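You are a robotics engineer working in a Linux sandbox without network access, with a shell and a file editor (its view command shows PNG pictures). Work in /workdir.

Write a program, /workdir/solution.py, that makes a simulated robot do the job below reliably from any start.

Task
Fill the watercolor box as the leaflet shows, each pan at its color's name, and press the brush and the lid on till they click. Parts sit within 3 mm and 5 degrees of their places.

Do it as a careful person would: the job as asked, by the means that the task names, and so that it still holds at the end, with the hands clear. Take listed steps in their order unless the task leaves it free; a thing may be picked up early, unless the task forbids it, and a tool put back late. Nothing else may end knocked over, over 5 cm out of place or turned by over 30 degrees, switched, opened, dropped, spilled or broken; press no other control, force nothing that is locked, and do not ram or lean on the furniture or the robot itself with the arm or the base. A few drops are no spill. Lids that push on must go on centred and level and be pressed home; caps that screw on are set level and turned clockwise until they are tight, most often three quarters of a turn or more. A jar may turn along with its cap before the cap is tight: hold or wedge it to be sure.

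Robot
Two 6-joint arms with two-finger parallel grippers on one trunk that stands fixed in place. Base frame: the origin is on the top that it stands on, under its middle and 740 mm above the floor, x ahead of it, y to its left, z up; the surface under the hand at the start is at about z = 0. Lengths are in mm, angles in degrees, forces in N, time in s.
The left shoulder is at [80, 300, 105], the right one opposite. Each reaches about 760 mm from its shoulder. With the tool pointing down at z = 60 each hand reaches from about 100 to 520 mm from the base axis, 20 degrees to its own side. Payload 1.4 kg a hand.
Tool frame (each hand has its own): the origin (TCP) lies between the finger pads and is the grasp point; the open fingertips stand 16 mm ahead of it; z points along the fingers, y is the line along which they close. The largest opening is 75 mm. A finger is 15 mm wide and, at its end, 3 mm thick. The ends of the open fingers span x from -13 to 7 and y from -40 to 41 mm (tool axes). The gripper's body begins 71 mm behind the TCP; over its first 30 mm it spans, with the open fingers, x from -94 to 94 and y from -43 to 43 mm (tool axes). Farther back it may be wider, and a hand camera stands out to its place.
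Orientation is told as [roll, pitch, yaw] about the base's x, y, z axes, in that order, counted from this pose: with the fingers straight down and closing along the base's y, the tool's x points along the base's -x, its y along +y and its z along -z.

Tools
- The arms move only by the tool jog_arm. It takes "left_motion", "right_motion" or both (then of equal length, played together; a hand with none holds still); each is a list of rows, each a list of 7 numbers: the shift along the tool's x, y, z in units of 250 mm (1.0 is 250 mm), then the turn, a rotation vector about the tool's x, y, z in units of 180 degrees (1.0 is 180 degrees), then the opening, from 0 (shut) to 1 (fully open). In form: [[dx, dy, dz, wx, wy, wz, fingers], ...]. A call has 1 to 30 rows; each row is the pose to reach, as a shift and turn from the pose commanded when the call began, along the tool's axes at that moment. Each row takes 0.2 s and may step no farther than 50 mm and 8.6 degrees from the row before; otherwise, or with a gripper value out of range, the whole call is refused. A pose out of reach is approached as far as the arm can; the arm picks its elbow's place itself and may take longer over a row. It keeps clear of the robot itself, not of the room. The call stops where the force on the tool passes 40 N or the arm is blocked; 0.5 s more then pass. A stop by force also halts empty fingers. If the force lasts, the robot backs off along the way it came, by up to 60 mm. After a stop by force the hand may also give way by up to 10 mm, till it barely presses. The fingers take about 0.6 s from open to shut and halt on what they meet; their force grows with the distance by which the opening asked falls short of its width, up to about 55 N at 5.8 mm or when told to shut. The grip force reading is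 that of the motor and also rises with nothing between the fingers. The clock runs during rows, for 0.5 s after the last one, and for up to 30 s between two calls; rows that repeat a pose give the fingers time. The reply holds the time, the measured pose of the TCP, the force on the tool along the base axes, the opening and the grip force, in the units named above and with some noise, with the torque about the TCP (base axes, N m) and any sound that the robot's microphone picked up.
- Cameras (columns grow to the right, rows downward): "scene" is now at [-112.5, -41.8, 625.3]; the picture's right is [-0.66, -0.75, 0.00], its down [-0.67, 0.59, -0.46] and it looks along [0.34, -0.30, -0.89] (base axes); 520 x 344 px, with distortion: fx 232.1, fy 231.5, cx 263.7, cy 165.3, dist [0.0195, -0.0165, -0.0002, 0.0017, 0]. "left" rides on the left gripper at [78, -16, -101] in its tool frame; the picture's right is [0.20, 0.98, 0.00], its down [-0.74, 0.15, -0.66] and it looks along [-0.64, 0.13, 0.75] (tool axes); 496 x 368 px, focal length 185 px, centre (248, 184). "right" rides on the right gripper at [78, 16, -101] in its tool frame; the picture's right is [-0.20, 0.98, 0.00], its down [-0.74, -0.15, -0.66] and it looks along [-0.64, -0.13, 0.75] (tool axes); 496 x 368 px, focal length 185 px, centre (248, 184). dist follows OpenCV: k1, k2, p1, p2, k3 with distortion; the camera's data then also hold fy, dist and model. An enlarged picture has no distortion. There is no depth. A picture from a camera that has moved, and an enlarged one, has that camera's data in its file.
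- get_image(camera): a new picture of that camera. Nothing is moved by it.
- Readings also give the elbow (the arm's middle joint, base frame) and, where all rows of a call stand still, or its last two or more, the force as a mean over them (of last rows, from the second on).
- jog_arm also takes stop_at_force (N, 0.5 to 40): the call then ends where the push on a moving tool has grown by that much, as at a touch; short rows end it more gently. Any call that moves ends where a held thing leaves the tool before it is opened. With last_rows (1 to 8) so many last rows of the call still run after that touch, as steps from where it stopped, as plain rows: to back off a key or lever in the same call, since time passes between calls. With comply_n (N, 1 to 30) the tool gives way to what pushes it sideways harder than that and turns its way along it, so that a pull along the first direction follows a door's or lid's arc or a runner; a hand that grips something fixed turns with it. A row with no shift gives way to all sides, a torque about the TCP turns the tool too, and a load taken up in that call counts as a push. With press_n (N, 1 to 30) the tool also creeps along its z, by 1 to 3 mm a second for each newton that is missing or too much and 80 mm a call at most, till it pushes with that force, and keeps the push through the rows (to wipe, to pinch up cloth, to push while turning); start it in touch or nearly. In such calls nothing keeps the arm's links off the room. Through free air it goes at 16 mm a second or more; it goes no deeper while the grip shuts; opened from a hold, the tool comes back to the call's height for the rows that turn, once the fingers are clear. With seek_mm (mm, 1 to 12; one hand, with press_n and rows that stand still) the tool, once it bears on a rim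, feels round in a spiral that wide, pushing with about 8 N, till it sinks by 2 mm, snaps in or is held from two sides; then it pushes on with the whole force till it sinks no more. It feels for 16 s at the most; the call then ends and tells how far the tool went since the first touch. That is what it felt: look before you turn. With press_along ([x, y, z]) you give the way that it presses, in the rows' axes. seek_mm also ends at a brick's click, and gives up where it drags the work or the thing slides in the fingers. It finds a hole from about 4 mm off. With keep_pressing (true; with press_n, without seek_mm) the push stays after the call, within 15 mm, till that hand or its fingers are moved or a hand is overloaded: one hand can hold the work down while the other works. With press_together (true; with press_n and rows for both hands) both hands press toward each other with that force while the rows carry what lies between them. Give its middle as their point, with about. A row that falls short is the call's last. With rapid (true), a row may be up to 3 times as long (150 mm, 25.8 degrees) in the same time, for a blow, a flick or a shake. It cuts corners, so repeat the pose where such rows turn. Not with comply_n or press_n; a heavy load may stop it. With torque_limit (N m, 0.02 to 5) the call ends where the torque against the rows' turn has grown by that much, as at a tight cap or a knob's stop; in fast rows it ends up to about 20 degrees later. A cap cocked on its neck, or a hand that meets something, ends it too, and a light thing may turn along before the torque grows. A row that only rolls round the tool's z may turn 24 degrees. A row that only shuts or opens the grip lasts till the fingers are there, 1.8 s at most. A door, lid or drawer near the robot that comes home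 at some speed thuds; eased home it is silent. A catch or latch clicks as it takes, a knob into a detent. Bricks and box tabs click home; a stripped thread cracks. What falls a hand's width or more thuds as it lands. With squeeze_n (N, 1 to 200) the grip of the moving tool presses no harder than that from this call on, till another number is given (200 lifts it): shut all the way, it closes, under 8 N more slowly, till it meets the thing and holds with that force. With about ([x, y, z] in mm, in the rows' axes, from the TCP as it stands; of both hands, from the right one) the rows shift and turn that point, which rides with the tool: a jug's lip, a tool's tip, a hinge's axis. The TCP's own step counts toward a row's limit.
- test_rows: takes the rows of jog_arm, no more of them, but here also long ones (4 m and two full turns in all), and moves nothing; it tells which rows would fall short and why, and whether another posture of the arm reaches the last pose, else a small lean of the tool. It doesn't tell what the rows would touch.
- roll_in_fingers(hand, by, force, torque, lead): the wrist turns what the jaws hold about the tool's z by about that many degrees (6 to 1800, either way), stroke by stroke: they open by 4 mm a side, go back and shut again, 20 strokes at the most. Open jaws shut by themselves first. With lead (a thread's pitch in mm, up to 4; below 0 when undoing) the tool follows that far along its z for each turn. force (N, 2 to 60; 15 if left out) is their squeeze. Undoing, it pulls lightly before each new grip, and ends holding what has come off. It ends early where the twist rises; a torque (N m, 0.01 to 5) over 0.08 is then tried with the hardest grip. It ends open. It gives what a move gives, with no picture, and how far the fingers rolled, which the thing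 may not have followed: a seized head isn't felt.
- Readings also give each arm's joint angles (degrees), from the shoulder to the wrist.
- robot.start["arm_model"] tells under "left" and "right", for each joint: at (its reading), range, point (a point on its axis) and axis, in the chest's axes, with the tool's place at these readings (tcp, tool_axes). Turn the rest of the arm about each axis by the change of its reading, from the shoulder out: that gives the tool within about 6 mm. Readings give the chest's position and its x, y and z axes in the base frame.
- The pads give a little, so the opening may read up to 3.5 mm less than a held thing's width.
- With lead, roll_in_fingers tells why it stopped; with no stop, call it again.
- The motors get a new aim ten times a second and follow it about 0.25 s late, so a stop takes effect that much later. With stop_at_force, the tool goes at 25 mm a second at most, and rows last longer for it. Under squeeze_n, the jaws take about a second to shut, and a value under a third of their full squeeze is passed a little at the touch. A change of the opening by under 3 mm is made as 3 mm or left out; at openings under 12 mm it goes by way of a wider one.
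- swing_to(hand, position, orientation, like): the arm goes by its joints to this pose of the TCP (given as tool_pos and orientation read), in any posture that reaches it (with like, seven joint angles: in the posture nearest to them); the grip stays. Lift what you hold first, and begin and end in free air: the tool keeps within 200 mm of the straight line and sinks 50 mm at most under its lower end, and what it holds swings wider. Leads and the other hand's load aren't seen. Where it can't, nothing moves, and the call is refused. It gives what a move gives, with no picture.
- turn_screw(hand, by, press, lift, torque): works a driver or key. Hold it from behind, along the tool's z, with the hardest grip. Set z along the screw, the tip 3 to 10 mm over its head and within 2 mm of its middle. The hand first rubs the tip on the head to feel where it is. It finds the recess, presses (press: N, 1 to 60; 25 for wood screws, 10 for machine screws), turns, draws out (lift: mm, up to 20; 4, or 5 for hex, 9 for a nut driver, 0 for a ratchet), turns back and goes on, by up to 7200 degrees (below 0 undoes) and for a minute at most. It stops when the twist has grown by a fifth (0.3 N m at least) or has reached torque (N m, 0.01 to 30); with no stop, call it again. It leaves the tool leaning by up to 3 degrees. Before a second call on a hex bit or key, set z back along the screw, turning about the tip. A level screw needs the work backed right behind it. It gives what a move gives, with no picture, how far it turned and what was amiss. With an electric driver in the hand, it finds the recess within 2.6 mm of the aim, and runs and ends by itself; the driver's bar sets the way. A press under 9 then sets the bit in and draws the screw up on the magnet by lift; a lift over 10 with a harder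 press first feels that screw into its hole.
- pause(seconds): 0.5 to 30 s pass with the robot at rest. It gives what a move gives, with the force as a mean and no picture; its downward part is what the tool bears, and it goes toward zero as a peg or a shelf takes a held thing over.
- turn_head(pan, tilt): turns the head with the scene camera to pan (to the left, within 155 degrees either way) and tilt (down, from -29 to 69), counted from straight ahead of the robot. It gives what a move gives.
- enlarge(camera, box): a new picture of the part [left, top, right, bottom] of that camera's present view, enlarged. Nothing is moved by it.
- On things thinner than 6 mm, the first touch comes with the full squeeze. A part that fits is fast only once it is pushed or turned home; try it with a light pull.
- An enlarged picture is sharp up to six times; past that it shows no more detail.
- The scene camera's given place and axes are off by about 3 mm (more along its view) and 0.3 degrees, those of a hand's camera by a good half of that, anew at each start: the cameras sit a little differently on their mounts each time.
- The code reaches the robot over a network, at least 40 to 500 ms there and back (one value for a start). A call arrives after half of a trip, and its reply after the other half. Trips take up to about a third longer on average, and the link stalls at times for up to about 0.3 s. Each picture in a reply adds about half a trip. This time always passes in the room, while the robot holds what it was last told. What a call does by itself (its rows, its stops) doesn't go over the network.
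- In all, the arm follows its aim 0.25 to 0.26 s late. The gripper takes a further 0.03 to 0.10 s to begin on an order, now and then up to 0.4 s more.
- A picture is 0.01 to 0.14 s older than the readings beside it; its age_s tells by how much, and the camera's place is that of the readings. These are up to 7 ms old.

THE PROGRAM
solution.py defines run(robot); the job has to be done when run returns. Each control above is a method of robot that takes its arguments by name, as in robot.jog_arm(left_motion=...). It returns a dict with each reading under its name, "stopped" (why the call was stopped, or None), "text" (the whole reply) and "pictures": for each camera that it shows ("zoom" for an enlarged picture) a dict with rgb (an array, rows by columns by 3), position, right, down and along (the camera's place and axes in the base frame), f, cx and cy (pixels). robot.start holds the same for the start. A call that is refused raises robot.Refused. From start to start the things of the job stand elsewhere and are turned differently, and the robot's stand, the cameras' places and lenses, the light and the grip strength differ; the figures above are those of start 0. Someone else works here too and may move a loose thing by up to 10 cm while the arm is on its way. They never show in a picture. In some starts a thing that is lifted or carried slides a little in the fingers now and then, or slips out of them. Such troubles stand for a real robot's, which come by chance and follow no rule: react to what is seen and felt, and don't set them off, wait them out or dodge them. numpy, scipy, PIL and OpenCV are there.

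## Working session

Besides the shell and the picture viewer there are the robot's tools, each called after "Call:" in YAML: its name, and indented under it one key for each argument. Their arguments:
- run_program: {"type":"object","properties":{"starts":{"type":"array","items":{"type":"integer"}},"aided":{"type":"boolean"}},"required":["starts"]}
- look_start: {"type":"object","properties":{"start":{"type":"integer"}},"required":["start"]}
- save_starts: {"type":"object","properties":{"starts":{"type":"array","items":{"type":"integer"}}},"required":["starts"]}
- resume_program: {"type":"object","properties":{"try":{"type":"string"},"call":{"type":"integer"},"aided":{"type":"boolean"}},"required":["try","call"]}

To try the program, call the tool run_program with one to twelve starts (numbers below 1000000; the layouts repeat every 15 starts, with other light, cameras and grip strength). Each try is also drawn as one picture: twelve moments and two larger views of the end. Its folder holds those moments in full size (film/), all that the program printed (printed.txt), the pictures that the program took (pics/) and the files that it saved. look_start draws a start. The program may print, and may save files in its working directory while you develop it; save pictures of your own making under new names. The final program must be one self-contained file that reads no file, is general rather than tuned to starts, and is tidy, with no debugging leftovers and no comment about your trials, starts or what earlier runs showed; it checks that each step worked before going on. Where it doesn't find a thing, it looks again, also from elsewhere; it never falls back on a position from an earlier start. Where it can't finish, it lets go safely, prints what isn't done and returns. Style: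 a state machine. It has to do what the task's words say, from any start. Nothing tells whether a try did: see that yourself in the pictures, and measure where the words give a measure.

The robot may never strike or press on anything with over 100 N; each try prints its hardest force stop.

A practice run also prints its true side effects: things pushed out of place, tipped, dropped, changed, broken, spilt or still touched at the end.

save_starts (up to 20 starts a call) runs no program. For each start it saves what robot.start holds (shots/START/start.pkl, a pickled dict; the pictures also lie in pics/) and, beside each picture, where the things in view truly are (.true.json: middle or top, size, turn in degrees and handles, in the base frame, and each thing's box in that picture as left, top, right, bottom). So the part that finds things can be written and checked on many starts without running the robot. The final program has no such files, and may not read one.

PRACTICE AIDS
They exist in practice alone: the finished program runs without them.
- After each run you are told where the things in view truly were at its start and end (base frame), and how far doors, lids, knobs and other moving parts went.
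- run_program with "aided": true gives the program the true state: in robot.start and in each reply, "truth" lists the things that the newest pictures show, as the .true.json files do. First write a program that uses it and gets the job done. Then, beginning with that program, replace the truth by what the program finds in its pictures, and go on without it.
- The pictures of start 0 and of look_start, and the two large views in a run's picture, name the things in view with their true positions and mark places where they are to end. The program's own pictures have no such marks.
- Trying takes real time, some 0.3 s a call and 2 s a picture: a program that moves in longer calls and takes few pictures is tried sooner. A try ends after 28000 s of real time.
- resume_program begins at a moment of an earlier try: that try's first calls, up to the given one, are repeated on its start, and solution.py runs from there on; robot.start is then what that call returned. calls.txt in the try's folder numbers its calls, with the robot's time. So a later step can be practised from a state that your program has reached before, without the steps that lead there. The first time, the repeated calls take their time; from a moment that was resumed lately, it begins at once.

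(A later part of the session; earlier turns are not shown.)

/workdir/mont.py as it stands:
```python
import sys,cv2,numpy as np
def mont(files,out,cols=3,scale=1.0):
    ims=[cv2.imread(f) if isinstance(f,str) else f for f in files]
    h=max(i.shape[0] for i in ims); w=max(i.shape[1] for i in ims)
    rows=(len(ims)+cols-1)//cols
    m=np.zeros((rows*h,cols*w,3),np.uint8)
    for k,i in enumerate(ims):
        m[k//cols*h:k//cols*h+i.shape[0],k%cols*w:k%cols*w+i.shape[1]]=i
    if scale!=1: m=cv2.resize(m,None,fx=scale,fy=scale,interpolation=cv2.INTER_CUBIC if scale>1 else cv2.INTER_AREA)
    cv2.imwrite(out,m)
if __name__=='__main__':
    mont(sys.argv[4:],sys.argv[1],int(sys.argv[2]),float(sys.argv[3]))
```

```bash
cd /workdir; cat src/p3_things.py src/p4_outlines.py
```

```text
# ---------------------------------------------------------------------------------------------
# The things of the job
# ---------------------------------------------------------------------------------------------

DECK, FLOOR = 13.8, 8.2  # heights of the tray's deck and of its pockets' floors
PAN_COLUMNS, PAN_ROW = np.arange(-102.0, 15.0, 29.0), 31.0
BAR_ROWS = {1: 54.5, -1: -61.85}  # where the labels show each colour as a bar
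CLIP_COLUMNS = (-66.0, -6.0)
BRUSH_AXIS = 17.0  # height of the brush's axis on its rest
LID_TOP = 42.0
WARM_ROW = ("yellow", "orange", "red", "pink", "purple")
COOL_ROW = ("blue", "teal", "green", "brown", "black")
COLOURS = WARM_ROW + COOL_ROW


def block(size, at=(0, 0, 0), rounding=0.0):
    """A box (pose, half size, radius of its upright edges) that stands on the point at."""
    return shift(at[0], at[1], at[2] + size[2] / 2), np.array(size) / 2, rounding


BLOCKS = {
    "pan": [block((24, 36, 14))],
    "vial": [block((20, 20, 30), rounding=10)],
    "cup": [block((38, 38, 28), rounding=19)],
    "dish": [block((44, 44, 18))],
    "brush": [block((150, 10, 10), (0, 0, -5))],
    "rest": [block((88, 26, 4))] + [block((10, 24, 17), (x, 0, 0)) for x in (-34, 34)],
    "lid": [block((261, 141, LID_TOP)), block((64, 12, 18), (0, 0, LID_TOP))],
    "tray": [block((262, 142, DECK))] + [block((8, 16, 28), (x, 0, 0)) for x in CLIP_COLUMNS]
    + [block((4, 14, 25), (x, 0, 0)) for x in (-114.5, 42.5)],
    "leaflet": [(LEAFLET_SHEET @ shift(0, LEAFLET_HEIGHT / 2, -3),
                 np.array([LEAFLET_WIDTH / 2, LEAFLET_HEIGHT / 2, 3]), 0.0),
                block((420, 190, 3), (0, 95, 0)), block((240, 130, 90), (0, 122, 0)),
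                block((240, 55, 180), (0, 135, 0))],
}


@dataclass
class Thing:
    name: str
    kind: str
    pose: np.ndarray = None  # where it was last seen, if anywhere
    seat: np.ndarray = None  # its place in the tray's frame
    done: bool = False
    tries: int = 0


def job_parts():
    """The parts in the order of the leaflet's steps."""
    parts = []
    for row, y in ((WARM_ROW, PAN_ROW), (COOL_ROW, -PAN_ROW)):
        # The pans beside the clips go in first, while the fingers have room at their long sides.
        parts += [Thing(row[i], "pan", seat=shift(PAN_COLUMNS[i], y, FLOOR))
                  for i in (1, 3, 0, 2, 4)]
    return parts + [Thing("vial", "vial", seat=shift(53, 35, FLOOR)),
                    Thing("dish", "dish", seat=shift(96, -30, FLOOR)),
                    Thing("cup", "cup", seat=shift(99, 31, FLOOR)),
                    Thing("brush", "brush", seat=shift(-36, 0, 22)),
                    Thing("lid", "lid", seat=shift(0, 0, FLOOR))]


def twins(kind):
    """The turns after which a thing of this kind looks and serves the same."""
    if kind == "brush":
        return turn(X, np.arange(-60, 61, 15))
    return turn(Z, np.arange(0, 360, {"pan": 180, "lid": 180, "dish": 90}.get(kind, 15)))


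@dataclass
class Grip:
    tool: np.ndarray  # the tool's pose in the thing's frame
    width: float
    cost: float


def grips(kind):
    """The ways to hold a thing. The tool leans about its closing line only, to reach far."""
    # The tool's turn, the width there, the fingertips' height and their shifts along the side.
    sides = {
        "pan": [(0, 36, 7.3, (0, 5, -5)), (90, 24, 7.3, (0, 6, -6))],
        "vial": [(0, 20, 8, (0,))],
        "cup": [(0, 38, 12, (0,))],
        "dish": [(0, 44, 8, (0, 8))],
        "brush": [(yaw, 10, -5, (0, 10, -10)) for yaw in (0, 180)],
        "lid": [(0, 12, LID_TOP + 4, (0, 12))],
    }[kind]
    found = []
    for yaw, width, height, offsets in sides:
        for offset, lean in itertools.product(offsets, (0, 10, -10, 20, -20, 25, 30, -30, 35)):
            tip = shift(-offset, 0, height + 5.5 * np.sin(np.radians(abs(lean))))
            tool = turn(Z, yaw) @ tip @ turn(Y, -lean) @ DOWN @ shift(z=-FINGER_REACH)
            found.append(Grip(tool, width, (lean / 15) ** 2 + abs(offset) / 4))
    return found


def gaps(middles, radii, blocks):
    """The least distance from each ball to any of the blocks (pose, half size, rounding)."""
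    least = np.full(middles.shape[:-1], 1e3)
    for pose, half, rounding in blocks:
        over = abs(carry(inverse(pose), middles)) - half
        beside = over[..., :2] + rounding
        beside = (np.linalg.norm(np.maximum(beside, 0), axis=-1)
                  + np.minimum(beside.max(-1), 0) - rounding)
        both = np.stack([beside, over[..., 2]], -1)
        least = np.minimum(least, np.linalg.norm(np.maximum(both, 0), axis=-1)
                           + np.minimum(both.max(-1), 0))
    return least - radii


def blocks_of(kind, pose):
    return [(pose @ local, half, rounding) for local, half, rounding in BLOCKS[kind]]


# ---------------------------------------------------------------------------------------------
# Outlines: points on the edges of a thing, and how to fit them to a picture
# ---------------------------------------------------------------------------------------------

# The columns of an outline. Seen along ALONG, the brighter side of an edge is its left one. An
# edge shows from where FACING points, or always if that is nil. With a RADIUS, the point lies on
# the axis of a round part whose contour runs that far to its left.
POINT, ALONG, FACING, RADIUS = slice(0, 3), slice(3, 6), slice(6, 9), 9


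def line(start, end, step, facing=(0, 0, 0), radius=(0, 0)):
    start, end = np.array(start, float), np.array(end, float)
    length = np.linalg.norm(end - start)
    count = max(1, round(length / step))
    shares = (np.arange(count)[:, None] + 0.5) / count
    return np.hstack([start + (end - start) * shares,
                      np.tile(np.r_[(end - start) / length, facing], (count, 1)),
                      radius[0] + (radius[1] - radius[0]) * shares])


def loop(size, at, step, bright="inside", shows="all"):
    """A level rectangle, or a circle if size is a number; shows: "all", "near" or "far"."""
    if np.ndim(size):
        corners = np.array([(1, 1), (-1, 1), (-1, -1), (1, -1)]) * size / 2
    else:
        angles = np.linspace(0, 2 * np.pi, round(np.pi * size / step), endpoint=False)
        corners = np.c_[np.cos(angles), np.sin(angles)] * size / 2 / np.cos(angles[1] / 2)
    corners = np.c_[corners, np.zeros(len(corners))] + at
    sides = []
    for start, end in zip(corners, np.roll(corners, -1, 0)):
        outward = np.cross(end - start, (0, 0, 1)) / np.linalg.norm(end - start)
        ends = (start, end) if bright == "inside" else (end, start)
        sides.append(line(*ends, step, outward * {"all": 0, "near": 1, "far": -1}[shows]))
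    return np.vstack(sides)


def contour(start, end, radius, step, bright="inside"):
    """The two sides of a round part, with its radii at both ends."""
    radius = np.array(radius) * (-1 if bright == "inside" else 1)
    return np.vstack([line(start, end, step, radius=radius),
                      line(end, start, step, radius=radius[::-1])])


def tray_outline():
    edges = [loop((262, 142), (0, 0, 7.3), 4.5, "outside", "far"),
             loop((262, 142), (0, 0, 2.3), 4.5, "outside", "near")]
    pockets = [(21.1, (53, 35)), (39.1, (99, 31)), ((45.2, 45.2), (96, -30))]
    for side in (1, -1):
        edges.append(loop((145.3, 12.35), (-44.05, side * 58.18, DECK), 3.6))
        for x in PAN_COLUMNS:
            edges.append(loop((22.8, 2.53), (x, BAR_ROWS[side], DECK), 4.6, "outside"))
            pockets.append(((25.2, 37.2), (x, side * PAN_ROW)))
    for size, at in pockets:
        edges += [loop(size, (*at, DECK), 4.5, "outside"), loop(size, (*at, FLOOR), 6, shows="far")]
    return np.vstack(edges)


def finger_outline(width):
    """The fingertips in the tool's frame, as the hand's camera sees them."""
    edges = []
    for side in (1, -1):
        corners = np.array([(-19.1, 0, -0.7), (-5, 0, 15.3), (5.7, 0, 15.3), (5.7, 2.6, 15.3),
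                            (6, 5.5, -1.7)])[::side]
        corners[:, 1] = side * (corners[:, 1] + width / 2)
        edges += [line(start, end, 1.3) for start, end in zip(corners, corners[1:])]
    return np.vstack(edges)


def pan_outline():
    return np.vstack([loop((23.8, 35.8), (0, 0, 14), 1.5, shows="far"),
                      loop((20.7, 32.7), (0, 0, 13.9), 1.5, "outside"),
                      loop((23.8, 35.8), (0, 0, 12.2), 1.5, shows="near"),
                      loop((24, 36), (0, 0, 6.1), 1.5, "outside", "near")])


def brush_outline():
    """The red part of the handle; the bristles point along x."""
    return np.vstack([contour((-74, 0, 0), (-60, 0, 0), (3.5, 4.9), 2),
                      contour((-60, 0, 0), (39, 0, 0), (4.9, 4.8), 2),
                      line((-74.5, 2, 0), (-74.5, -2, 0), 0.7),
                      line((39.5, -2, 4), (39.5, 2, 4), 0.7)])


OUTLINES = {
    "tray": tray_outline(),
    "pan": pan_outline(),
    "vial": np.vstack([loop(17, (0, 0, 30), 1.3), loop(17, (0, 0, 23), 1.3, shows="near"),
                       loop(20, (0, 0, 0), 1.5, shows="near"),
                       contour((0, 0, 1), (0, 0, 20), (10, 10), 1.5)]),
    "cup": np.vstack([loop(38, (0, 0, 28), 2), loop(33, (0, 0, 28), 2),
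                      loop(38, (0, 0, 0), 3, shows="near")]),
    "dish": np.vstack([loop((44, 44), (0, 0, 18), 2, shows="far"), loop(36, (0, 0, 18), 2.5),
                       loop((44, 44), (0, 0, 0), 4, shows="near")]),
    "brush": brush_outline(),
    "lid": np.vstack([loop((64, 12), (0, 0, 59), 2, "outside", "far"),
                      loop((64, 12), (0, 0, LID_TOP), 2, "outside", "near")]),
}
LAYERS = {"tray": "white", "pan": "white", "vial": "colour", "cup": "colour", "dish": "colour",
          "brush": "red", "lid": "white"}


def edge_points(outline, eye):
    """Where an outline's points lie as seen from the eye, and which of them face it."""
    rays = outline[:, POINT] - eye[..., None, :]
    rays = rays / np.linalg.norm(rays, axis=-1, keepdims=True)
    points = outline[:, POINT] + np.zeros_like(rays)
    if outline[:, RADIUS].any():
        left = np.cross(outline[:, ALONG], rays)
        left /= np.linalg.norm(left, axis=-1, keepdims=True) + 1e-9
        points = points + left * outline[:, RADIUS, None]
    facing = outline[:, FACING]
    return points, (-(rays * facing).sum(-1) > 0.12) | ~facing.any(1)


def hidden(eye, points, balls, blocks):
    """Which points lie behind one of the balls (middles, radii) or blocks."""
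    rays = points - eye
    covered = np.zeros(len(points), bool)
    if balls is not None:
        middles, radii = balls[0] - eye, balls[1]
        lengths = np.linalg.norm(rays, axis=1, keepdims=True)
        depths = rays / lengths @ middles.T
        covered = (((middles ** 2).sum(1) - depths ** 2 < radii ** 2)
                   & (depths > 0) & (depths < lengths + radii)).any(1)
    for pose, half, _ in blocks:
        start, steps = carry(inverse(pose), eye), rays @ pose[:3, :3] + 1e-9
        walls = np.stack([(-half - 1 - start) / steps, (half + 1 - start) / steps])
        enter, leave = walls.min(0).max(1), walls.max(0).min(1)
        covered |= (enter < leave) & (enter < 1) & (leave > 0)
    return covered


def edge_offsets(view, layer, pixels, across, reach):
    """How far across (in pixels) the nearest rise of the layer lies, and how strong it is."""
    blur = max(0.7, round(reach / 3) / 2)
    spacing = max(0.5, blur / 1.5)
    steps = np.arange(-np.ceil(reach / spacing) - 2, np.ceil(reach / spacing) + 3) * spacing
    along = np.c_[-across[:, 1], across[:, 0]]
    lines = pixels[:, None] + across[:, None] * steps[:, None]
    profile = sum(sample(view.layer(layer, blur), lines + along[:, None] * aside)
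                  for aside in (-1.2, 0, 1.2)) / 3
    rises = rise(layer, profile[:, 2:] - profile[:, :-2])
    before, here, after = rises[:, :-2], rises[:, 1:-1], rises[:, 2:]
    peaks = np.where((here > before) & (here >= after) & (here > 0.1), here, 0)
    best = np.arange(len(pixels)), (peaks * np.exp(-(steps[2:-2] / reach) ** 2)).argmax(1)
    bend = np.minimum(before[best] - 2 * here[best] + after[best], -1e-6)
    offsets = steps[2:-2][best[1]] + spacing * (before[best] - after[best]) / bend / 2
    return np.where(peaks[best] > 0, offsets, 0), np.minimum(peaks[best], 1)


@dataclass
class Fit:
    pose: np.ndarray
    share: float  # of the edges in sight, how many were found in their place
    count: int  # how many were in sight
    spread: np.ndarray  # the pose's standard deviations


def fit_outline(views, outline, guess, spread, reach, cover=(None, ()), layer="white"):
    """The pose near the guess at which the outline lies on the pictures' edges.

    spread is the doubt in the guess, in the thing's own axes; reach is how far off, in mm, its
    edges may show; cover holds the balls and blocks that may stand in the way.
    """
    pose, prior = guess, np.diag(1 / np.array(spread, float) ** 2)
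    eye = views[0].camera[:3, 3]
    for i, span in enumerate(np.geomspace(max(reach, 0.7), 0.7, 3 + int(reach ** 0.6))):
        points, shown = edge_points(outline, carry(inverse(pose), eye))
        if i % 3 == 0:
            free = ~hidden(eye, carry(pose, points), *cover)
        table = []
        for view in views:
            local = inverse(view.camera) @ pose
            seen = carry(local, points)
            use = shown & free & view.holds(view.pixels(seen), 3) & (seen[:, 2] > 30)
            if not use.any():
                continue
            seen, pixels = seen[use], view.pixels(seen[use])
            along = view.pixels(seen + outline[use, ALONG] @ local[:3, :3].T * 0.1) - pixels
            across = np.c_[along[:, 1], -along[:, 0]] / np.hypot(*along.T)[:, None]
            scales = view.focal / seen[:, 2]
            window = max(span * np.median(scales), 1.5)
            offsets, strengths = edge_offsets(view, layer, pixels, across, window)
            slopes = np.c_[across, -(across * seen[:, :2]).sum(1) / seen[:, 2]] @ local[:3, :3]
            table.append(np.c_[slopes, np.radians(np.cross(points[use], slopes)), offsets / scales,
                               strengths, window / scales, np.maximum(0.7 / scales, 0.35)])
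        if not table:
            return Fit(guess, 0.0, 0, np.array(spread, float))
        table = np.vstack(table)
        slopes, (offsets, strengths, windows, leeway) = table[:, :6], table[:, 6:].T
        motion, moved = np.zeros(6), motion_of(inverse(guess) @ pose)
        for tightness in (1, 0.6, 0.4, 0.3, 0.3):
            misses = (offsets - slopes @ motion) / (tightness * windows)
            weights = strengths / (1 + misses ** 2) ** 2 / (0.4 * windows) ** 2
            knowledge = slopes.T @ (slopes * weights[:, None]) + prior
            motion = np.linalg.solve(knowledge, slopes.T @ (weights * offsets) - prior @ moved)
        pose = pose @ nudge(motion)
    found = (abs(offsets - slopes @ motion) < leeway) & (strengths > 0.15)
    return Fit(pose, float(found.mean()), len(found), np.sqrt(np.diag(inverse(knowledge))))


def outline_contrast(view, outline, places, blur, layer="white"):
    """For each place (x, y, yaw) of a level thing, how well its edges show in the picture."""
    poses = turn(Z, places[:, 2])
    poses[:, :2, 3] = places[:, :2]
    local = inverse(view.camera) @ poses
    eyes = -(local[:, None, :3, 3] @ local[:, :3, :3])[:, 0]
    points, shown = edge_points(outline, eyes)
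    pixels = view.pixels(carry(local, points))
    along = view.pixels(carry(local, points + outline[:, ALONG])) - pixels
    across = along[..., ::-1] * (1, -1) * 1.2 * blur / np.linalg.norm(along, axis=-1)[..., None]
    image = view.layer(layer, blur)
    rises = rise(layer, sample(image, pixels + across) - sample(image, pixels - across))
    return (np.clip(rises, -1, 1) * shown * view.holds(pixels)).sum(1) / shown.sum(1)
```

```bash
cd /workdir; cat src/p5_arm.py src/p6_planner.py
```

```text
# ---------------------------------------------------------------------------------------------
# The arms
# ---------------------------------------------------------------------------------------------

class Trouble(Exception):
    """A step did not work."""


# The doubt in an arm's errors: its base's shift and tilt, its joints' offsets, and how far they
# give for each N m of weight.
ERROR_SPREADS = np.array([8, 8, 6, 1, 1.3] + [1.5, 1.5, 1.5, 2.5, 2, 3] + [0.1, 0.2, 0.6, 1.2])
LINK_MASSES = ((1.2, (0, 0, 132)), (1.0, (-55, 0, 125)), (0.45, (0, 0, 55)), (0.4, (0, 0, 10)),
               (0.6, (8, 0, 80)))


def weight_torques(hand, joints):
    """The torques that the arm's own weight puts on the second to the fifth joint."""
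    frames = joint_frames(hand, joints)
    torques, mass, moment = [], 0.0, 0.0
    for i in range(5, 0, -1):
        link_mass, middle = LINK_MASSES[i - 1]
        mass += link_mass
        moment = moment + link_mass * (frames[i] @ (*middle, 1))
        lever, axis = moment - mass * frames[i][..., 3], frames[i][..., JOINT_AXES[i]]
        torques.append((lever[..., 0] * axis[..., 1] - lever[..., 1] * axis[..., 0]) * 0.00981)
    return np.stack(torques[:0:-1], -1)


class Arm:
    """An arm with a model of how far its readings are off. Poses are true, postures are read."""

    def __init__(self, robot, hand):
        self.robot, self.hand = robot, hand
        self.errors, self.knowledge = np.zeros(len(ERROR_SPREADS)), np.diag(ERROR_SPREADS ** -2)
        self.looks = 0
        self.opening = OPENING  # as last asked for
        self.note(robot.start)
        self.told_mount = inverse(self.read_pose) @ View.of(robot.start["pictures"][hand]).camera
        self.mount = self.told_mount

    def find_fingertips(self, view):
        """Correct the camera's mount by where the fingertips show in one of its pictures."""
        view.camera = self.mount
        fit = fit_outline([view], finger_outline(self.width), np.eye(4), [2] * 3 + [0.01] * 3, 4)
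        if fit.share > 0.75:
            self.mount = inverse(fit.pose) @ self.mount
        return fit.share > 0.75

    def note(self, reply):
        turned = Rotation.from_euler("xyz", reply[self.hand + "_orientation"], degrees=True)
        self.read_pose = nudge([*reply[self.hand + "_tool_pos"], *turned.as_rotvec(True)]) @ DOWN
        self.joints = joints_for(self.hand, self.read_pose)
        self.width = float(reply[self.hand + "_width"])
        self.force = np.array(reply[self.hand + "_ft_force"], float)

    def slips(self, joints, errors):
        """The true place of the base, and by how much the joints differ from their readings."""
        base = arm_base(self.hand)
        offsets = errors[5:11] + np.zeros(np.shape(joints))
        offsets[..., 1:5] += errors[11:] * weight_torques(self.hand, joints)
        return base @ nudge([*errors[:5], 0]) @ inverse(base), offsets

    def frames(self, joints, errors=None):
        base, offsets = self.slips(joints, self.errors if errors is None else errors)
        return [base @ frame for frame in joint_frames(self.hand, joints + offsets)]

    @property
    def pose(self):
        return self.frames(self.joints)[-1]

    def balls(self):
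        return body_balls(self.frames(self.joints), hand_balls(self.hand, round(self.width)))

    def posture_for(self, pose):
        base, _ = self.slips(self.joints, self.errors)
        true = joints_for(self.hand, inverse(base) @ pose)
        return true - self.slips(true - self.errors[5:11], self.errors)[1]

    def learn(self, seen, expected, spread):
        """Improve the model from a thing that seems to be at seen and is known to be at expected.

        Returns where the thing seems to be by the new model.
        """
        held = inverse(self.pose) @ seen
        root = np.linalg.cholesky(self.knowledge).T

        def misfit(errors):
            off = motion_of(inverse(expected) @ self.frames(self.joints, errors)[-1] @ held)
            return np.r_[off / spread, root @ (errors - self.errors)]

        found = least_squares(misfit, self.errors, method="lm")
        self.errors, self.knowledge = found.x, found.jac.T @ found.jac
        self.looks += 1
        return self.pose @ held

    def look(self, point=None, zoom=1.0):
        """A picture of the hand camera; with a zoom, of the part around a point."""
        if zoom == 1:
            picture = self.robot.get_image(camera=self.hand)["pictures"][self.hand]
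        else:
            whole = View.of(self.robot.start["pictures"][self.hand])
            whole.camera, half = self.pose @ self.mount, whole.size / zoom / 2
            middle = np.clip(whole.show(point), half, whole.size - half)
            box = [int(round(edge)) for edge in (*(middle - half), *(middle + half))]
            picture = self.robot.enlarge(camera=self.hand, box=box)["pictures"]["zoom"]
        view = View.of(picture)
        self.read_pose = view.camera @ inverse(self.told_mount)
        self.joints = joints_for(self.hand, self.read_pose)
        view.camera = self.pose @ self.mount
        return view

    def play(self, poses, opening=None, **options):
        """Send one row for each of these read poses. Returns the last reply."""
        self.opening = self.opening if opening is None else float(np.clip(opening, 0, OPENING))
        start = self.read_pose
        for first in range(0, len(poses), 20):
            part = poses[first:first + 20]
            rows = [[*(motion_of(inverse(start) @ pose) / ((250,) * 3 + (180,) * 3)).tolist(),
                     self.opening / OPENING] for pose in part]
            reply = self.robot.jog_arm(**{self.hand + "_motion": rows}, **options)
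            self.note(reply)
            if reply["stopped"]:
                break
            start = part[-1]
        return reply

    def follow(self, postures, opening=None):
        reply = self.play(tool_pose(self.hand, postures), opening)
        if reply["stopped"]:
            raise Trouble(f"the {self.hand} arm was stopped: {reply['stopped']}")

    def trace(self, poses, opening=None, **options):
        """Go through these poses, one for each row."""
        postures = self.posture_for(np.array(poses))
        if joint_room(postures).min() < -1:
            raise Trouble(f"the {self.hand} arm does not reach there")
        return self.play(tool_pose(self.hand, postures), opening, **options)

    def slide(self, *poses, step=12.0, opening=None):
        """Go through poses nearby, on straight lines."""
        rows = []
        for start, end in zip((self.pose, *poses), poses):
            rows += between(start, end, step)
        return self.trace(rows, opening)

    def set_fingers(self, opening, **options):
        return self.play([self.read_pose], opening, **options)


def between(start, end, step):
    """Poses on the straight way from start to end, without the first."""
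    motion = motion_of(inverse(start) @ end)
    count = int(max(np.linalg.norm(motion[:3]) / step, np.linalg.norm(motion[3:]) / 4)) + 1
    return [start @ nudge(motion * (i + 1) / count) for i in range(count)]


def spaced(hand, postures):
    """Postures on the way through the given ones, near enough to each other to be rows."""
    steps = []
    for start, end in zip(postures, postures[1:]):
        fine = tool_pose(hand, np.linspace(start, end, 21))
        moves = [motion_of(inverse(a) @ b) for a, b in zip(fine, fine[1:])]
        fastest = np.linalg.norm(np.reshape(moves, (20, 2, 3)), axis=-1).max(0) * 20
        count = int(max(fastest[0] / 35, fastest[1] / 7.5, abs(end - start).max() / 7.5)) + 1
        steps.append(np.linspace(start, end, count + 1)[1:])
    return np.vstack(steps)

# ---------------------------------------------------------------------------------------------
# Room to move
# ---------------------------------------------------------------------------------------------

TUCKED = np.array([0.0, -25.0, 110.0, 84.0, 0.0, 0.0])  # the hand high and near the arm's base
PARKED = np.array([0.0, -40.0, 90.0, 84.0, 0.0, 0.0])  # folded up over the base


@dataclass
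class Room:
    """What one arm has to keep clear of, besides the table."""
    arm: Arm
    blocks: list
    balls: tuple

    def left_at(self, postures, tool_balls, margin=0.0):
        """The room that is left at each posture; below zero where it is out of reach or tight.

        The fingers need no more than the margin; the bulky parts need some more.
        """
        postures = np.asarray(postures)
        left = np.full(postures.shape[:-1], -100.0)
        reached = joint_room(postures) > 2.5
        if reached.any():
            middles, radii = body_balls(self.arm.frames(postures[reached]), tool_balls)
            middles, radii = middles[:, 2:], radii[2:]
            least = np.minimum(gaps(middles, radii, self.blocks), middles[..., 2] - radii)
            bulky = radii > 9
            others = cdist(middles[:, bulky].reshape(-1, 3), self.balls[0]) - self.balls[1]
            others = others.min(1).reshape(len(middles), -1) - radii[bulky] - 10
            left[reached] = np.minimum((least - np.where(bulky, 6, 0)).min(1), others.min(1))
        return left - margin

    def route(self, goal, tool_balls, margin=12.0):
        """The postures of a free way from where the arm is to the goal, or None."""
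        arm, start = self.arm, self.arm.joints
        ends = self.left_at([start, goal], tool_balls)
        if ends[1] < 0:
            return None

        def raised(posture, height):
            return arm.posture_for(shift(z=height) @ arm.frames(posture)[-1])

        def tucked(posture, share):
            goal = np.r_[posture[0], TUCKED[1:5], posture[5]]
            return posture + (goal - posture) * share

        ways = [[]] + [[raised(start, h), raised(goal, h)] for h in (20, 45, 80)]
        for share, height in itertools.product((0.3, 0.6, 1), (0, 30)):
            first, last = raised(start, height), raised(goal, height)
            ways += [[first, tucked(first, share), tucked(last, share), last]]
            ways += [[first, tucked((first + last) / 2, share), last]]
        for way in ways:
            if all(joint_room(posture) > 0 for posture in way):
                steps = spaced(arm.hand, [start, *way, goal])
                fine = np.linspace(np.vstack([start, steps[:-1]]), steps, 3, endpoint=False)
                if self.left_at(fine, tool_balls).min() >= min(margin, ends.min() - 1):
                    return steps
        return None


def approach(tool, kind):
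    """The poses on the way to a tool pose: clear of the neighbours, and straight over it."""
    over = shift(z=38 if kind == "lid" else 18) @ tool
    return over @ shift(z=-22), over


def load_balls(kind, held):
    """Balls that cover a thing whose pose in the tool's frame is held."""
    pose, half, _ = BLOCKS[kind][0]
    axes = [np.linspace(4 - h, h - 4, 2 + int(h / 12)) for h in half]
    middles = carry(held @ pose, grid(*axes))
    return np.c_[middles, np.full(len(middles), 4.0)]


def strain(postures):
    """A cost for postures near a joint's limit or with the arm stretched."""
    return (np.maximum(12 - joint_room(postures), 0) / 6) ** 2 + abs(postures[..., 4]) / 30


def grip_costs(room, kind, pose, play, margin):
    """For each grip and each twin of a thing at this pose: the cost of getting the hand there."""
    options, turns = grips(kind), twins(kind)
    costs = np.full((len(options), len(turns)), np.inf)
    for width in {grip.width for grip in options}:
        chosen = [i for i, grip in enumerate(options) if grip.width == width]
        tools = pose @ turns @ np.array([options[i].tool for i in chosen])[:, None]
        balls = hand_balls(room.arm.hand, width + play)
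        postures = room.arm.posture_for(np.stack([tools, *approach(tools, kind)]))
        postures[:, joint_room(postures).min(0) <= 2.5] = np.nan
        left = room.left_at(postures, balls, margin).min(0)
        cost = strain(postures).max(0) + np.maximum(4 - left, 0) / 2
        costs[chosen] = np.where(left > 0, cost, np.inf)
    return costs


def vantages(room, point, distance, rolls=(0, 40, -40, 80, -80)):
    """Postures from which the hand's camera sees a point, the easiest first."""
    arm = room.arm
    outward = np.degrees(np.arctan2(*(point[:2] - arm_base(arm.hand)[:2, 3])[::-1]))
    options = grid(rolls, (0, 15, 30, 45, 60), distance * np.array([1, 1.3, 1.7, 2.2]))
    tools = np.array([flat(*point[:2], outward, point[2]) @ turn(Y, -lean) @ turn(Z, roll) @ DOWN
                      @ shift(-30, 0, -far) for roll, lean, far in options])
    postures = arm.posture_for(tools)
    free = room.left_at(postures, hand_balls(arm.hand, OPENING), 25) > 0
    costs = (strain(postures) + abs(options[:, 0] - rolls[0]) / 40 + options[:, 1] / 15
             + 3 * options[:, 2] / distance)
    return [postures[i] for i in np.argsort(costs) if free[i]]


def corner_first(kind, heading):
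    """The poses, in its seat's frame, that take a part into its pocket in spite of some mm of error.

    The part dips one corner into the pocket, is pushed against the walls there and comes level.
    """
    half, rounding = BLOCKS[kind][0][1:]
    way = np.array([np.cos(np.radians(heading)), np.sin(np.radians(heading)), 0])
    corner = shift(*(way * rounding if rounding else np.sign(way) * half))
    push, depth = (way if rounding else np.sign(way)), DECK - FLOOR
    axis = np.cross((0, 0, 1), way) * {"pan": 9, "vial": 10, "cup": 7, "dish": 6}[kind]
    # At each stage: the share of the tilt, the shift toward the corner, the height, the rows.
    stages = [(1, -2.3, depth + 3.5, 1), (1, -2.3, depth - 3.2, 3), (1, 2, depth - 3.8, 3),
              (0, 2, 0, 4), (0, 0, -1.5, 2)]
    steps = [np.array(stages[0][:3])]
    for *stage, rows in stages[1:]:
        steps += list(np.linspace(steps[-1], stage, rows + 1)[1:])
    return np.array([shift(*(push * along)[:2], height) @ corner @ nudge([0, 0, 0, *axis * tilt])
                     @ inverse(corner) for tilt, along, height in steps])
```

```bash
cd /workdir; cat dev/lib.py dev/mk.py dev/x0.py dev/x1.py
```

```text
import glob,sys,pickle,json,time
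sys.path.insert(0,'/workdir')
from mont import mont
for f in sorted(glob.glob('/workdir/src/p*.py')): exec(compile(open(f).read(),f,'exec'))
np.set_printoptions(suppress=True,linewidth=200,precision=2)
def q6(hand,j):
    s=-SIDE[hand]
    return np.array([s*j[0],j[1],j[3],j[4],s*(j[5]-90),s*j[6]])
def start(s): return pickle.load(open(f'/workdir/shots/{s}/start.pkl','rb'))
def truth(s):
    th={}
    for c in ['scene','left','right']:
        for t in json.load(open(f'/workdir/shots/{s}/pics/000_{c}.true.json'))['things']: th[t['name']]=t
    return th
def loadpic(f):
    p=json.load(open(f[:-4]+'.json')); p['rgb']=cv2.imread(f)[:,:,::-1]; return View.of(p)
def dots(im,px,col=(0,255,0),s=1,r=10):
    for u in px.reshape(-1,2):
        if abs(u).max()<5000: cv2.circle(im,(int((u[0]*s-.5)*16),int((u[1]*s-.5)*16)),r,col,-1,cv2.LINE_AA,4)
    return im
def bgr(v,s=1): return cv2.resize(v.rgb[:,:,::-1],None,fx=s,fy=s,interpolation=cv2.INTER_CUBIC)
def data(run): return pickle.load(open(f'/workdir/runs/{run}/data.pkl','rb'))
def texture(v,pose,xr,yr,s=8,g=2):
    xs=np.arange(xr[0],xr[1],1/s); ys=np.arange(yr[1],yr[0],-1/s)
    P=np.stack(list(np.meshgrid(xs,ys))+[np.zeros((len(ys),len(xs)))],-1)
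    im=np.ascontiguousarray(sample(v.rgb,v.show(carry(pose,P.reshape(-1,3))).reshape(P.shape[:2]+(2,)))[:,:,::-1])
    for x in range(int(np.ceil(xr[0]/g))*g,int(xr[1]),g):
        for y in range(int(np.ceil(yr[0]/g))*g,int(yr[1]),g):
            im[int(round((yr[1]-y)*s))%len(ys),int(round((x-xr[0])*s))%len(xs)]=(0,255,0) if x%(5*g) and y%(5*g) else (255,0,255)
    return im
def overlay(v,outline,pose,s=1):
    p,sh=edge_points(outline,carry(inverse(pose),v.camera[:3,3]))
    return dots(bgr(v,s),v.show(carry(pose,p[sh])),s=s,r=12)
def cover_of(hand,tool,width,blocks=()):
    b=hand_balls(hand,round(width)); return (carry(tool,b[:,:3]),b[:,3]+0.7),blocks
def residuals(v,outline,pose,cover,layer='white',reach=0.8):
    eye=v.camera[:3,3]; p,sh=edge_points(outline,carry(inverse(pose),eye)); P=carry(pose,p)
    px=v.show(P); use=sh&~hidden(eye,P,*cover)&v.holds(px,3)
    al=v.show(carry(pose,p+outline[:,ALONG]*.1))-px; ac=np.c_[al[:,1],-al[:,0]]/np.hypot(*al.T)[:,None]
    sc=v.focal/carry(inverse(v.camera),P)[:,2]
    o,s=edge_offsets(v,layer,px,ac,max(1.5,reach*np.median(sc))); return o/sc,s,use
def sloop(size,nominal,z,step,bright='inside',shows='all',at=(0,0)):
    o=loop(nominal,(0,0,z),step,bright,shows); o[:,:2]=o[:,:2]*np.array(size)/nominal+at; return o
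def tune(make,x0,things,views,layer='white',reaches=(1.5,1,.7,.5,.5),far=330,wts=0.01,fixz=True):
    """things: list of (x,y,yaw,z,[views])"""
    n=len(x0); x=np.r_[x0,np.ravel([t[:3] for t in things])]; xi=x.copy()
    for reach in reaches:
        M=[]
        for k,t in enumerate(things):
            pose=flat(*x[n+3*k:n+3+3*k],t[3]); O=make(x[:n])
            for v,cov in (t[4] if len(t)>4 else views):
                if np.linalg.norm(v.camera[:3,3]-pose[:3,3])>far or not v.holds(v.show(pose[:3,3]),5): continue
                o,s,u=residuals(v,O,pose,cov,layer,reach); u&=s>0.15
                p,_=edge_points(O,carry(inverse(pose),v.camera[:3,3]))
                P=carry(pose,p); px=v.show(P); al=v.show(carry(pose,p+O[:,ALONG]*.1))-px; ac=np.c_[al[:,1],-al[:,0]]/np.hypot(*al.T)[:,None]
                sc=v.focal/carry(inverse(v.camera),P)[:,2]
                M.append((k,v,u,(px+ac*(o*sc)[:,None])[u],ac[u]))
        def f(y):
            O=make(y[:n]); out=[]
            for k,v,u,m,ac in M:
                pose=flat(*y[n+3*k:n+3+3*k],things[k][3]); p,_=edge_points(O[u],carry(inverse(pose),v.camera[:3,3]))
                out.append(((v.show(carry(pose,p))-m)*ac).sum(1))
            return np.concatenate(out+[(y-xi)*wts])
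        r=least_squares(f,x,loss='soft_l1',f_scale=.3,max_nfev=12); x=r.x
    print(len(M),len(r.fun),np.median(abs(r.fun)).round(2),x[:n]); print((x-xi)[n:].reshape(-1,3).round(1).tolist())
    return x
def replay(s,run='007',quiet=False):
    S=start(s); D=data(f'{run}_start{s}')
    class R: start=S
    arm=Arm(R,'right'); th=truth(s); T=flat(*th['watercolor tray']['centre'][:2],th['watercolor tray']['yaw'])
    d=[d for d in D if d[0] in COLOURS][1]; arm.width=d[5]; arm.find_fingertips(View(*d[1][1]))
    def views(d,i):
        arm.joints=d[3]; vs=[View(*x) for x in i]
        for v in vs: v.camera=arm.pose@arm.mount
        return vs
    for d in D:
        if d[0]=='tray':
            v=views(d,[d[1]]); g=v[0].camera@inverse(d[1][2])@d[4]
            f=fit_outline(v,OUTLINES['tray'],g,(20,20,10,3,3,5),4,cover_of('right',arm.pose,75)); arm.learn(f.pose,T,(1,1,.6,.2,.2,.25))
        if d[0] in COLOURS and apart(d[6],d[7])<3:
            v=views(d,d[1])[1:]; O=OUTLINES['pan']
            pl=grid(np.arange(-6,6.1,1),np.arange(-6,6.1,1),(-2,0,2))+(*d[6][:2,3],yaw_of(d[6])); g=flat(*pl[outline_contrast(v[0],O[::2],pl,2).argmax()])
            f=fit_outline(v,O,g,(5,5,3,1.5,1.5,3),1,cover_of('right',arm.pose,d[5]))
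            if not quiet: print(d[0][:4],'%.2f'%f.share,motion_of(inverse(d[6])@f.pose),f.spread)
            arm.learn(f.pose,d[6],(1,1,1,2,2,.6))
    return {d[0]:(views(d,d[1]),cover_of('right',arm.pose,d[5]),d[6]) for d in D if d[0] not in('tray','survey')}
import sys,glob
parts=[open(f).read() for f in sorted(glob.glob('/workdir/src/p*.py'))]+[open('/workdir/dev/'+f).read() for f in sys.argv[1:]]
open('/workdir/solution.py','w').write('\n\n\n'.join(p.strip('\n') for p in parts)+'\n')
compile(open('/workdir/solution.py').read(),'solution.py','exec')
import pickle,time
np.set_printoptions(suppress=True,linewidth=200,precision=2)
KEY={'vial':'amber vial','cup':'steel water cup','dish':'square mixing dish','brush':'travel brush','lid':'clear lid','tray':'watercolor tray'}
def pack(v): return (v.rgb,(v.focal,*v.middle),v.camera)
class Spy:
    def __init__(s,robot):
        s.r=robot; s.start=robot.start; s.Refused=robot.Refused; s.truth={}; s.eat(robot.start)
    def eat(s,r):
        for t in r.get('truth') or []: s.truth[t['name']]=t
        if 'left_tool_pos' in r: s.last=r
    def __getattr__(s,n):
        def f(**k):
            r=getattr(s.r,n)(**k); s.eat(r); return r
        return f
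    def pose(s,name):
        t=s.truth.get(KEY.get(name,name+' paint pan'))
        if t: return flat(t['centre'][0],t['centre'][1],t['yaw'],t['centre'][2] if name=='brush' else t['foot_top_z'][0])
class Exp:
    def __init__(s,robot):
        s.robot=robot=Spy(robot); s.arms={h:Arm(robot,h) for h in SIDE}; s.parts=job_parts(); s.data=[]
        s.by={p.name:p for p in s.parts}
        v=View.of(robot.start['pictures']['scene'])
        s.leaflet,_=find_leaflet([v],[robot_mask(v,s.arms.values())]); s.sync()
    def sync(s):
        s.tray=s.robot.pose('tray')
        for p in s.parts: p.pose=s.robot.pose(p.name)
    def room(s,arm,skip=None):
        B=blocks_of('tray',s.tray)+blocks_of('leaflet',s.leaflet)
        for p in s.parts:
            if p.pose is not None and p is not skip: B+=blocks_of(p.kind,p.pose)
        o=[a for a in s.arms.values() if a is not arm][0].balls()
        return Room(arm,B,(np.vstack([o[0],POLE_BALLS[:,:3]]),np.r_[o[1],POLE_BALLS[:,3]]))
    def go(s,arm,q,opening=None,skip=None,load=None):
        b=hand_balls(arm.hand,round(opening or arm.opening))
        if load is not None: b=np.vstack([b,load])
        w=s.room(arm,skip).route(q,b)
        if w is None: return False
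        arm.follow(w,opening); return True
    def park(s,arm,swings=(100,80,60,40,20,0)):
        for sw in swings:
            if s.go(arm,np.r_[sw*SIDE[arm.hand],PARKED[1:]]): return sw
    def tiles(s,n=3,k=2.5):
        W,H=520,344; w,h=W/k,H/k
        v=View.joined([View.of(s.robot.enlarge(camera='scene',box=[int(x),int(y),int(x+w),int(y+h)])['pictures']['zoom']) for y in np.linspace(0,H-h,n) for x in np.linspace(0,W-w,n)])
        s.data.append(('survey',pack(v),{h:a.joints for h,a in s.arms.items()},dict(s.robot.truth),s.leaflet)); return v
    def cover(s,arm):
        m,r=arm.balls(); return (m[20:],r[20:]+1),()
    def see_tray(s,arm,learn=True):
        v=arm.look(); G=[s.tray]
        if arm.looks<2:
            pl=grid(np.arange(-40,41,4),np.arange(-40,41,4),np.arange(-8,9,2))+(*s.tray[:2,3],yaw_of(s.tray))
            sc=outline_contrast(v,OUTLINES['tray'][::4],pl,3); G+=[flat(*p) for p in pl[np.argsort(-sc)[:6]]]
        f=max((fit_outline([v],OUTLINES['tray'],g,(20,20,10,3,3,5),8,s.cover(arm)) for g in G),key=lambda f:f.share)
        s.data.append(('tray',pack(v),arm.hand,arm.joints,f.pose,f.share))
        if f.share<0.5: print('tray?',f.share,f.count); return None
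        return arm.learn(f.pose,s.tray,(1,1,.6,.2,.2,.25))
    def calib(s,arm):
        for rolls in ((0,30,-30),(70,50,30),(-70,-50,-30)):
            for q in vantages(s.room(arm),s.tray[:3,3],110,rolls):
                if s.go(arm,q): s.see_tray(arm); break
    def near(s): return s.arms['left' if s.tray[1,3]>0 else 'right']
    def save(s): pickle.dump(s.data,open('data.pkl','wb'))
    def pick_pose(s,arm,p):
        c=grip_costs(s.room(arm,p),p.kind,p.pose,12,1)+np.array([g.cost for g in grips(p.kind)])[:,None]
        i,j=np.unravel_index(c.argmin(),c.shape)
        return (grips(p.kind)[i],twins(p.kind)[j]) if np.isfinite(c[i,j]) else (None,None)
    def fingers(s):
        for a in s.arms.values():
            print('tips',a.find_fingertips(a.look(carry(a.pose,(0,0,8)),2.5)),motion_of(a.mount@inverse(a.told_mount))[:3])
    def plan(s,arm,p):
        r=s.room(arm,p); G=grips(p.kind); TW=twins(p.kind)
        a=grip_costs(r,p.kind,p.pose,12,1); b=grip_costs(r,p.kind,s.tray@p.seat,4,0.3)
        c=a.min(1)+b.min(1)+[g.cost for g in G]; i=c.argmin()
        assert np.isfinite(c[i]); return G[i],TW[a[i].argmin()],TW[b[i].argmin()]
    def see(s,arm,p,spread=(5,5,3,1,1,3)):
        v=arm.look(carry(p.pose,BLOCKS[p.kind][-1][0][:3,3]),2 if p.kind in('lid','brush') else 3); O=OUTLINES[p.kind]; L=LAYERS[p.kind]
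        pl=grid(np.arange(-8,8.1,1),np.arange(-8,8.1,1),(-2,0,2))+(*p.pose[:2,3],yaw_of(p.pose))
        O2=O[::2].copy(); O2[:,2]+=p.pose[2,3]; g=flat(*pl[outline_contrast(v,O2,pl,2,L).argmax()],p.pose[2,3])
        f=fit_outline([v],O,g,spread,1.5,s.cover(arm),L); s.data.append((p.name,[pack(v)],arm.hand,arm.joints,arm.pose,arm.width,p.pose,f.pose))
        print(p.name,'see %.2f'%f.share,motion_of(inverse(p.pose)@f.pose)); return f
    def pick(s,arm,p,g,tw,squeeze=40):
        assert s.go(arm,arm.posture_for(approach(p.pose@tw@g.tool,p.kind)[0]),g.width+14)
        p.pose=s.robot.pose(p.name); f=s.see(arm,p); z=p.pose[2,3]
        seen=arm.learn(f.pose,p.pose,(1,1,1,2,2,1)) if p.kind=='pan' else f.pose
        p.pose=levelled(seen,seen[2,3] if p.kind=='pan' else z); tool=p.pose@tw@g.tool
        r=arm.slide(approach(tool,p.kind)[1],tool,step=7)
        e=motion_of(inverse(tool)@arm.pose); arm.set_fingers(0,squeeze_n=squeeze)
        arm.held=inverse(arm.pose)@p.pose@tw; print(' grasp',r['stopped'],e,'w',arm.width,s.robot.last[arm.hand+'_grip_force'],arm.force); s.see_held(arm,p)
        arm.slide(*approach(tool,p.kind)[::-1])
    def see_held(s,arm,p,spread=(2,2,1,1,1,2),v=None):
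        g=arm.pose@arm.held; v=v or arm.look(carry(g,BLOCKS[p.kind][-1][0][:3,3]),2 if p.kind in('lid','brush') else 3.5); g=arm.pose@arm.held
        f=fit_outline([v],OUTLINES[p.kind],g,spread,3,s.cover(arm),LAYERS[p.kind]); s.data.append(('held',pack(v),p.name,arm.pose,arm.width,f.pose))
        print(' held %.2f'%f.share,motion_of(inverse(g)@f.pose),'tool',(inverse(arm.pose)@f.pose)[:3,3]); arm.held=inverse(arm.pose)@f.pose
    def fit_tray(s,arm,p,learn=False):
        v=arm.look(); c=s.cover(arm)[0],([] if p.kind=='lid' else blocks_of(p.kind,arm.pose@arm.held))+sum([blocks_of(o.kind,o.pose) for o in s.parts if o.done],[])
        f=fit_outline([v],OUTLINES['tray'],s.tray,(10,10,5,2,2,3),5,c); s.data.append(('tray',pack(v),arm.hand,arm.joints,f.pose,f.share))
        s.seen=arm.learn(f.pose,s.tray,(1,1,.6,.2,.2,.25)) if learn else f.pose; return f
    def off(s,arm,p,tw,tag=''):
        f=s.fit_tray(arm,p); e=motion_of(inverse(s.seen@p.seat@tw)@arm.pose@arm.held); t=s.robot.pose(p.name); T=s.robot.pose('tray')
        print(' ',tag,'%.2f'%f.share,e,'F',arm.force,'true',motion_of(inverse(T@p.seat@tw)@t)[:3].round(1)); return e
    def bring(s,arm,p,tw,height=9):
        tool=s.tray@p.seat@tw@inverse(arm.held)
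        assert s.go(arm,arm.posture_for(approach(tool,p.kind)[0]),skip=p,load=load_balls(p.kind,arm.held))
        s.fit_tray(arm,p,True); s.see_held(arm,p)
        tool=s.seen@p.seat@tw@inverse(arm.held); arm.slide(approach(tool,p.kind)[1]); arm.slide(shift(z=height)@tool)
        for i in range(4):
            e=s.off(arm,p,tw,'align')
            if abs(e[:2]).max()<0.25 and abs(e[5])<0.35: break
            arm.slide(shift(z=height)@s.seen@p.seat@tw@inverse(arm.held))
    def release(s,arm,p,g):
        arm.set_fingers(g.width+4); arm.slide(*approach(arm.pose,p.kind)[::-1]); p.done=True; p.pose=s.tray@p.seat
        arm.look(); t=s.robot.truth[KEY.get(p.name,p.name+' paint pan')]; print(' end',t['foot_top_z'],t['tilt'],s.robot.truth[KEY['tray']]['centre'],s.robot.truth[KEY['tray']]['yaw']); s.tray=s.robot.pose('tray')
    def insert(s,arm,p,tw,err=0):
        tool=s.tray@p.seat@tw@inverse(arm.held)
        assert s.go(arm,arm.posture_for(approach(tool,p.kind)[0]),skip=p,load=load_balls(p.kind,arm.held))
        s.fit_tray(arm,p,True); s.see_held(arm,p); rs=np.random.RandomState(len(s.data))
        for k in range(4):
            room=s.room(arm,p); H=[45,135,225,315]
            L=[room.left_at(arm.posture_for(s.seen@p.seat@corner_first(p.kind,h)[[0,3,6]]@tw@inverse(arm.held)),hand_balls(arm.hand,round(arm.width+1))).min() for h in H]
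            h=H[np.argsort(L)[::-1][k%2]]; C=corner_first(p.kind,h)
            T=lambda:s.seen@p.seat@C@tw@inverse(arm.held)
            arm.slide(approach(s.seen@p.seat@tw@inverse(arm.held),p.kind)[1],T()[0]); s.fit_tray(arm,p)
            e=shift(*rs.uniform(-err,err,2)); r=arm.trace(np.r_[[e@T()[0]],e@T()])
            o=s.off(arm,p,tw,f'try{k} h{h} L{np.round(L)} e{e[:2,3]} {r["stopped"]}'); s.see_held(arm,p)
            if (inverse(s.seen@p.seat)@arm.pose@arm.held)[2,3]<3.5: return
def said(r): return [l for l in r['text'].split('\n') if not l.startswith(('left_','right_','chest','head','right joints','left joints','t:'))]
def run(robot):
    E=Exp(robot); t0=time.time()
    try:
        E.fingers(); arm=E.near(); other=[a for a in E.arms.values() if a is not arm][0]; E.park(other,(0,)); E.calib(arm); E.sync()
        for k,p in enumerate(E.parts[:13]):
            try:
                p.pose=E.robot.pose(p.name)
                g,a,b=E.plan(arm,p); print(p.name,g.width,round(g.cost,1)); E.pick(arm,p,g,a)
                if arm.width<g.width-4: print('missed'); arm.set_fingers(60); continue
                E.insert(arm,p,b,1.0); E.release(arm,p,g)
            except (Trouble,AssertionError) as e:
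                print('TROUBLE',repr(e)); arm.set_fingers(arm.width+5); arm.slide(arm.pose@shift(z=-40))
        pickle.dump({h:(a.errors,a.knowledge,a.mount,a.told_mount) for h,a in E.arms.items()},open('arms.pkl','wb'))
    finally:
        E.save(); print('real',round(time.time()-t0)); print(' '*1500)
```

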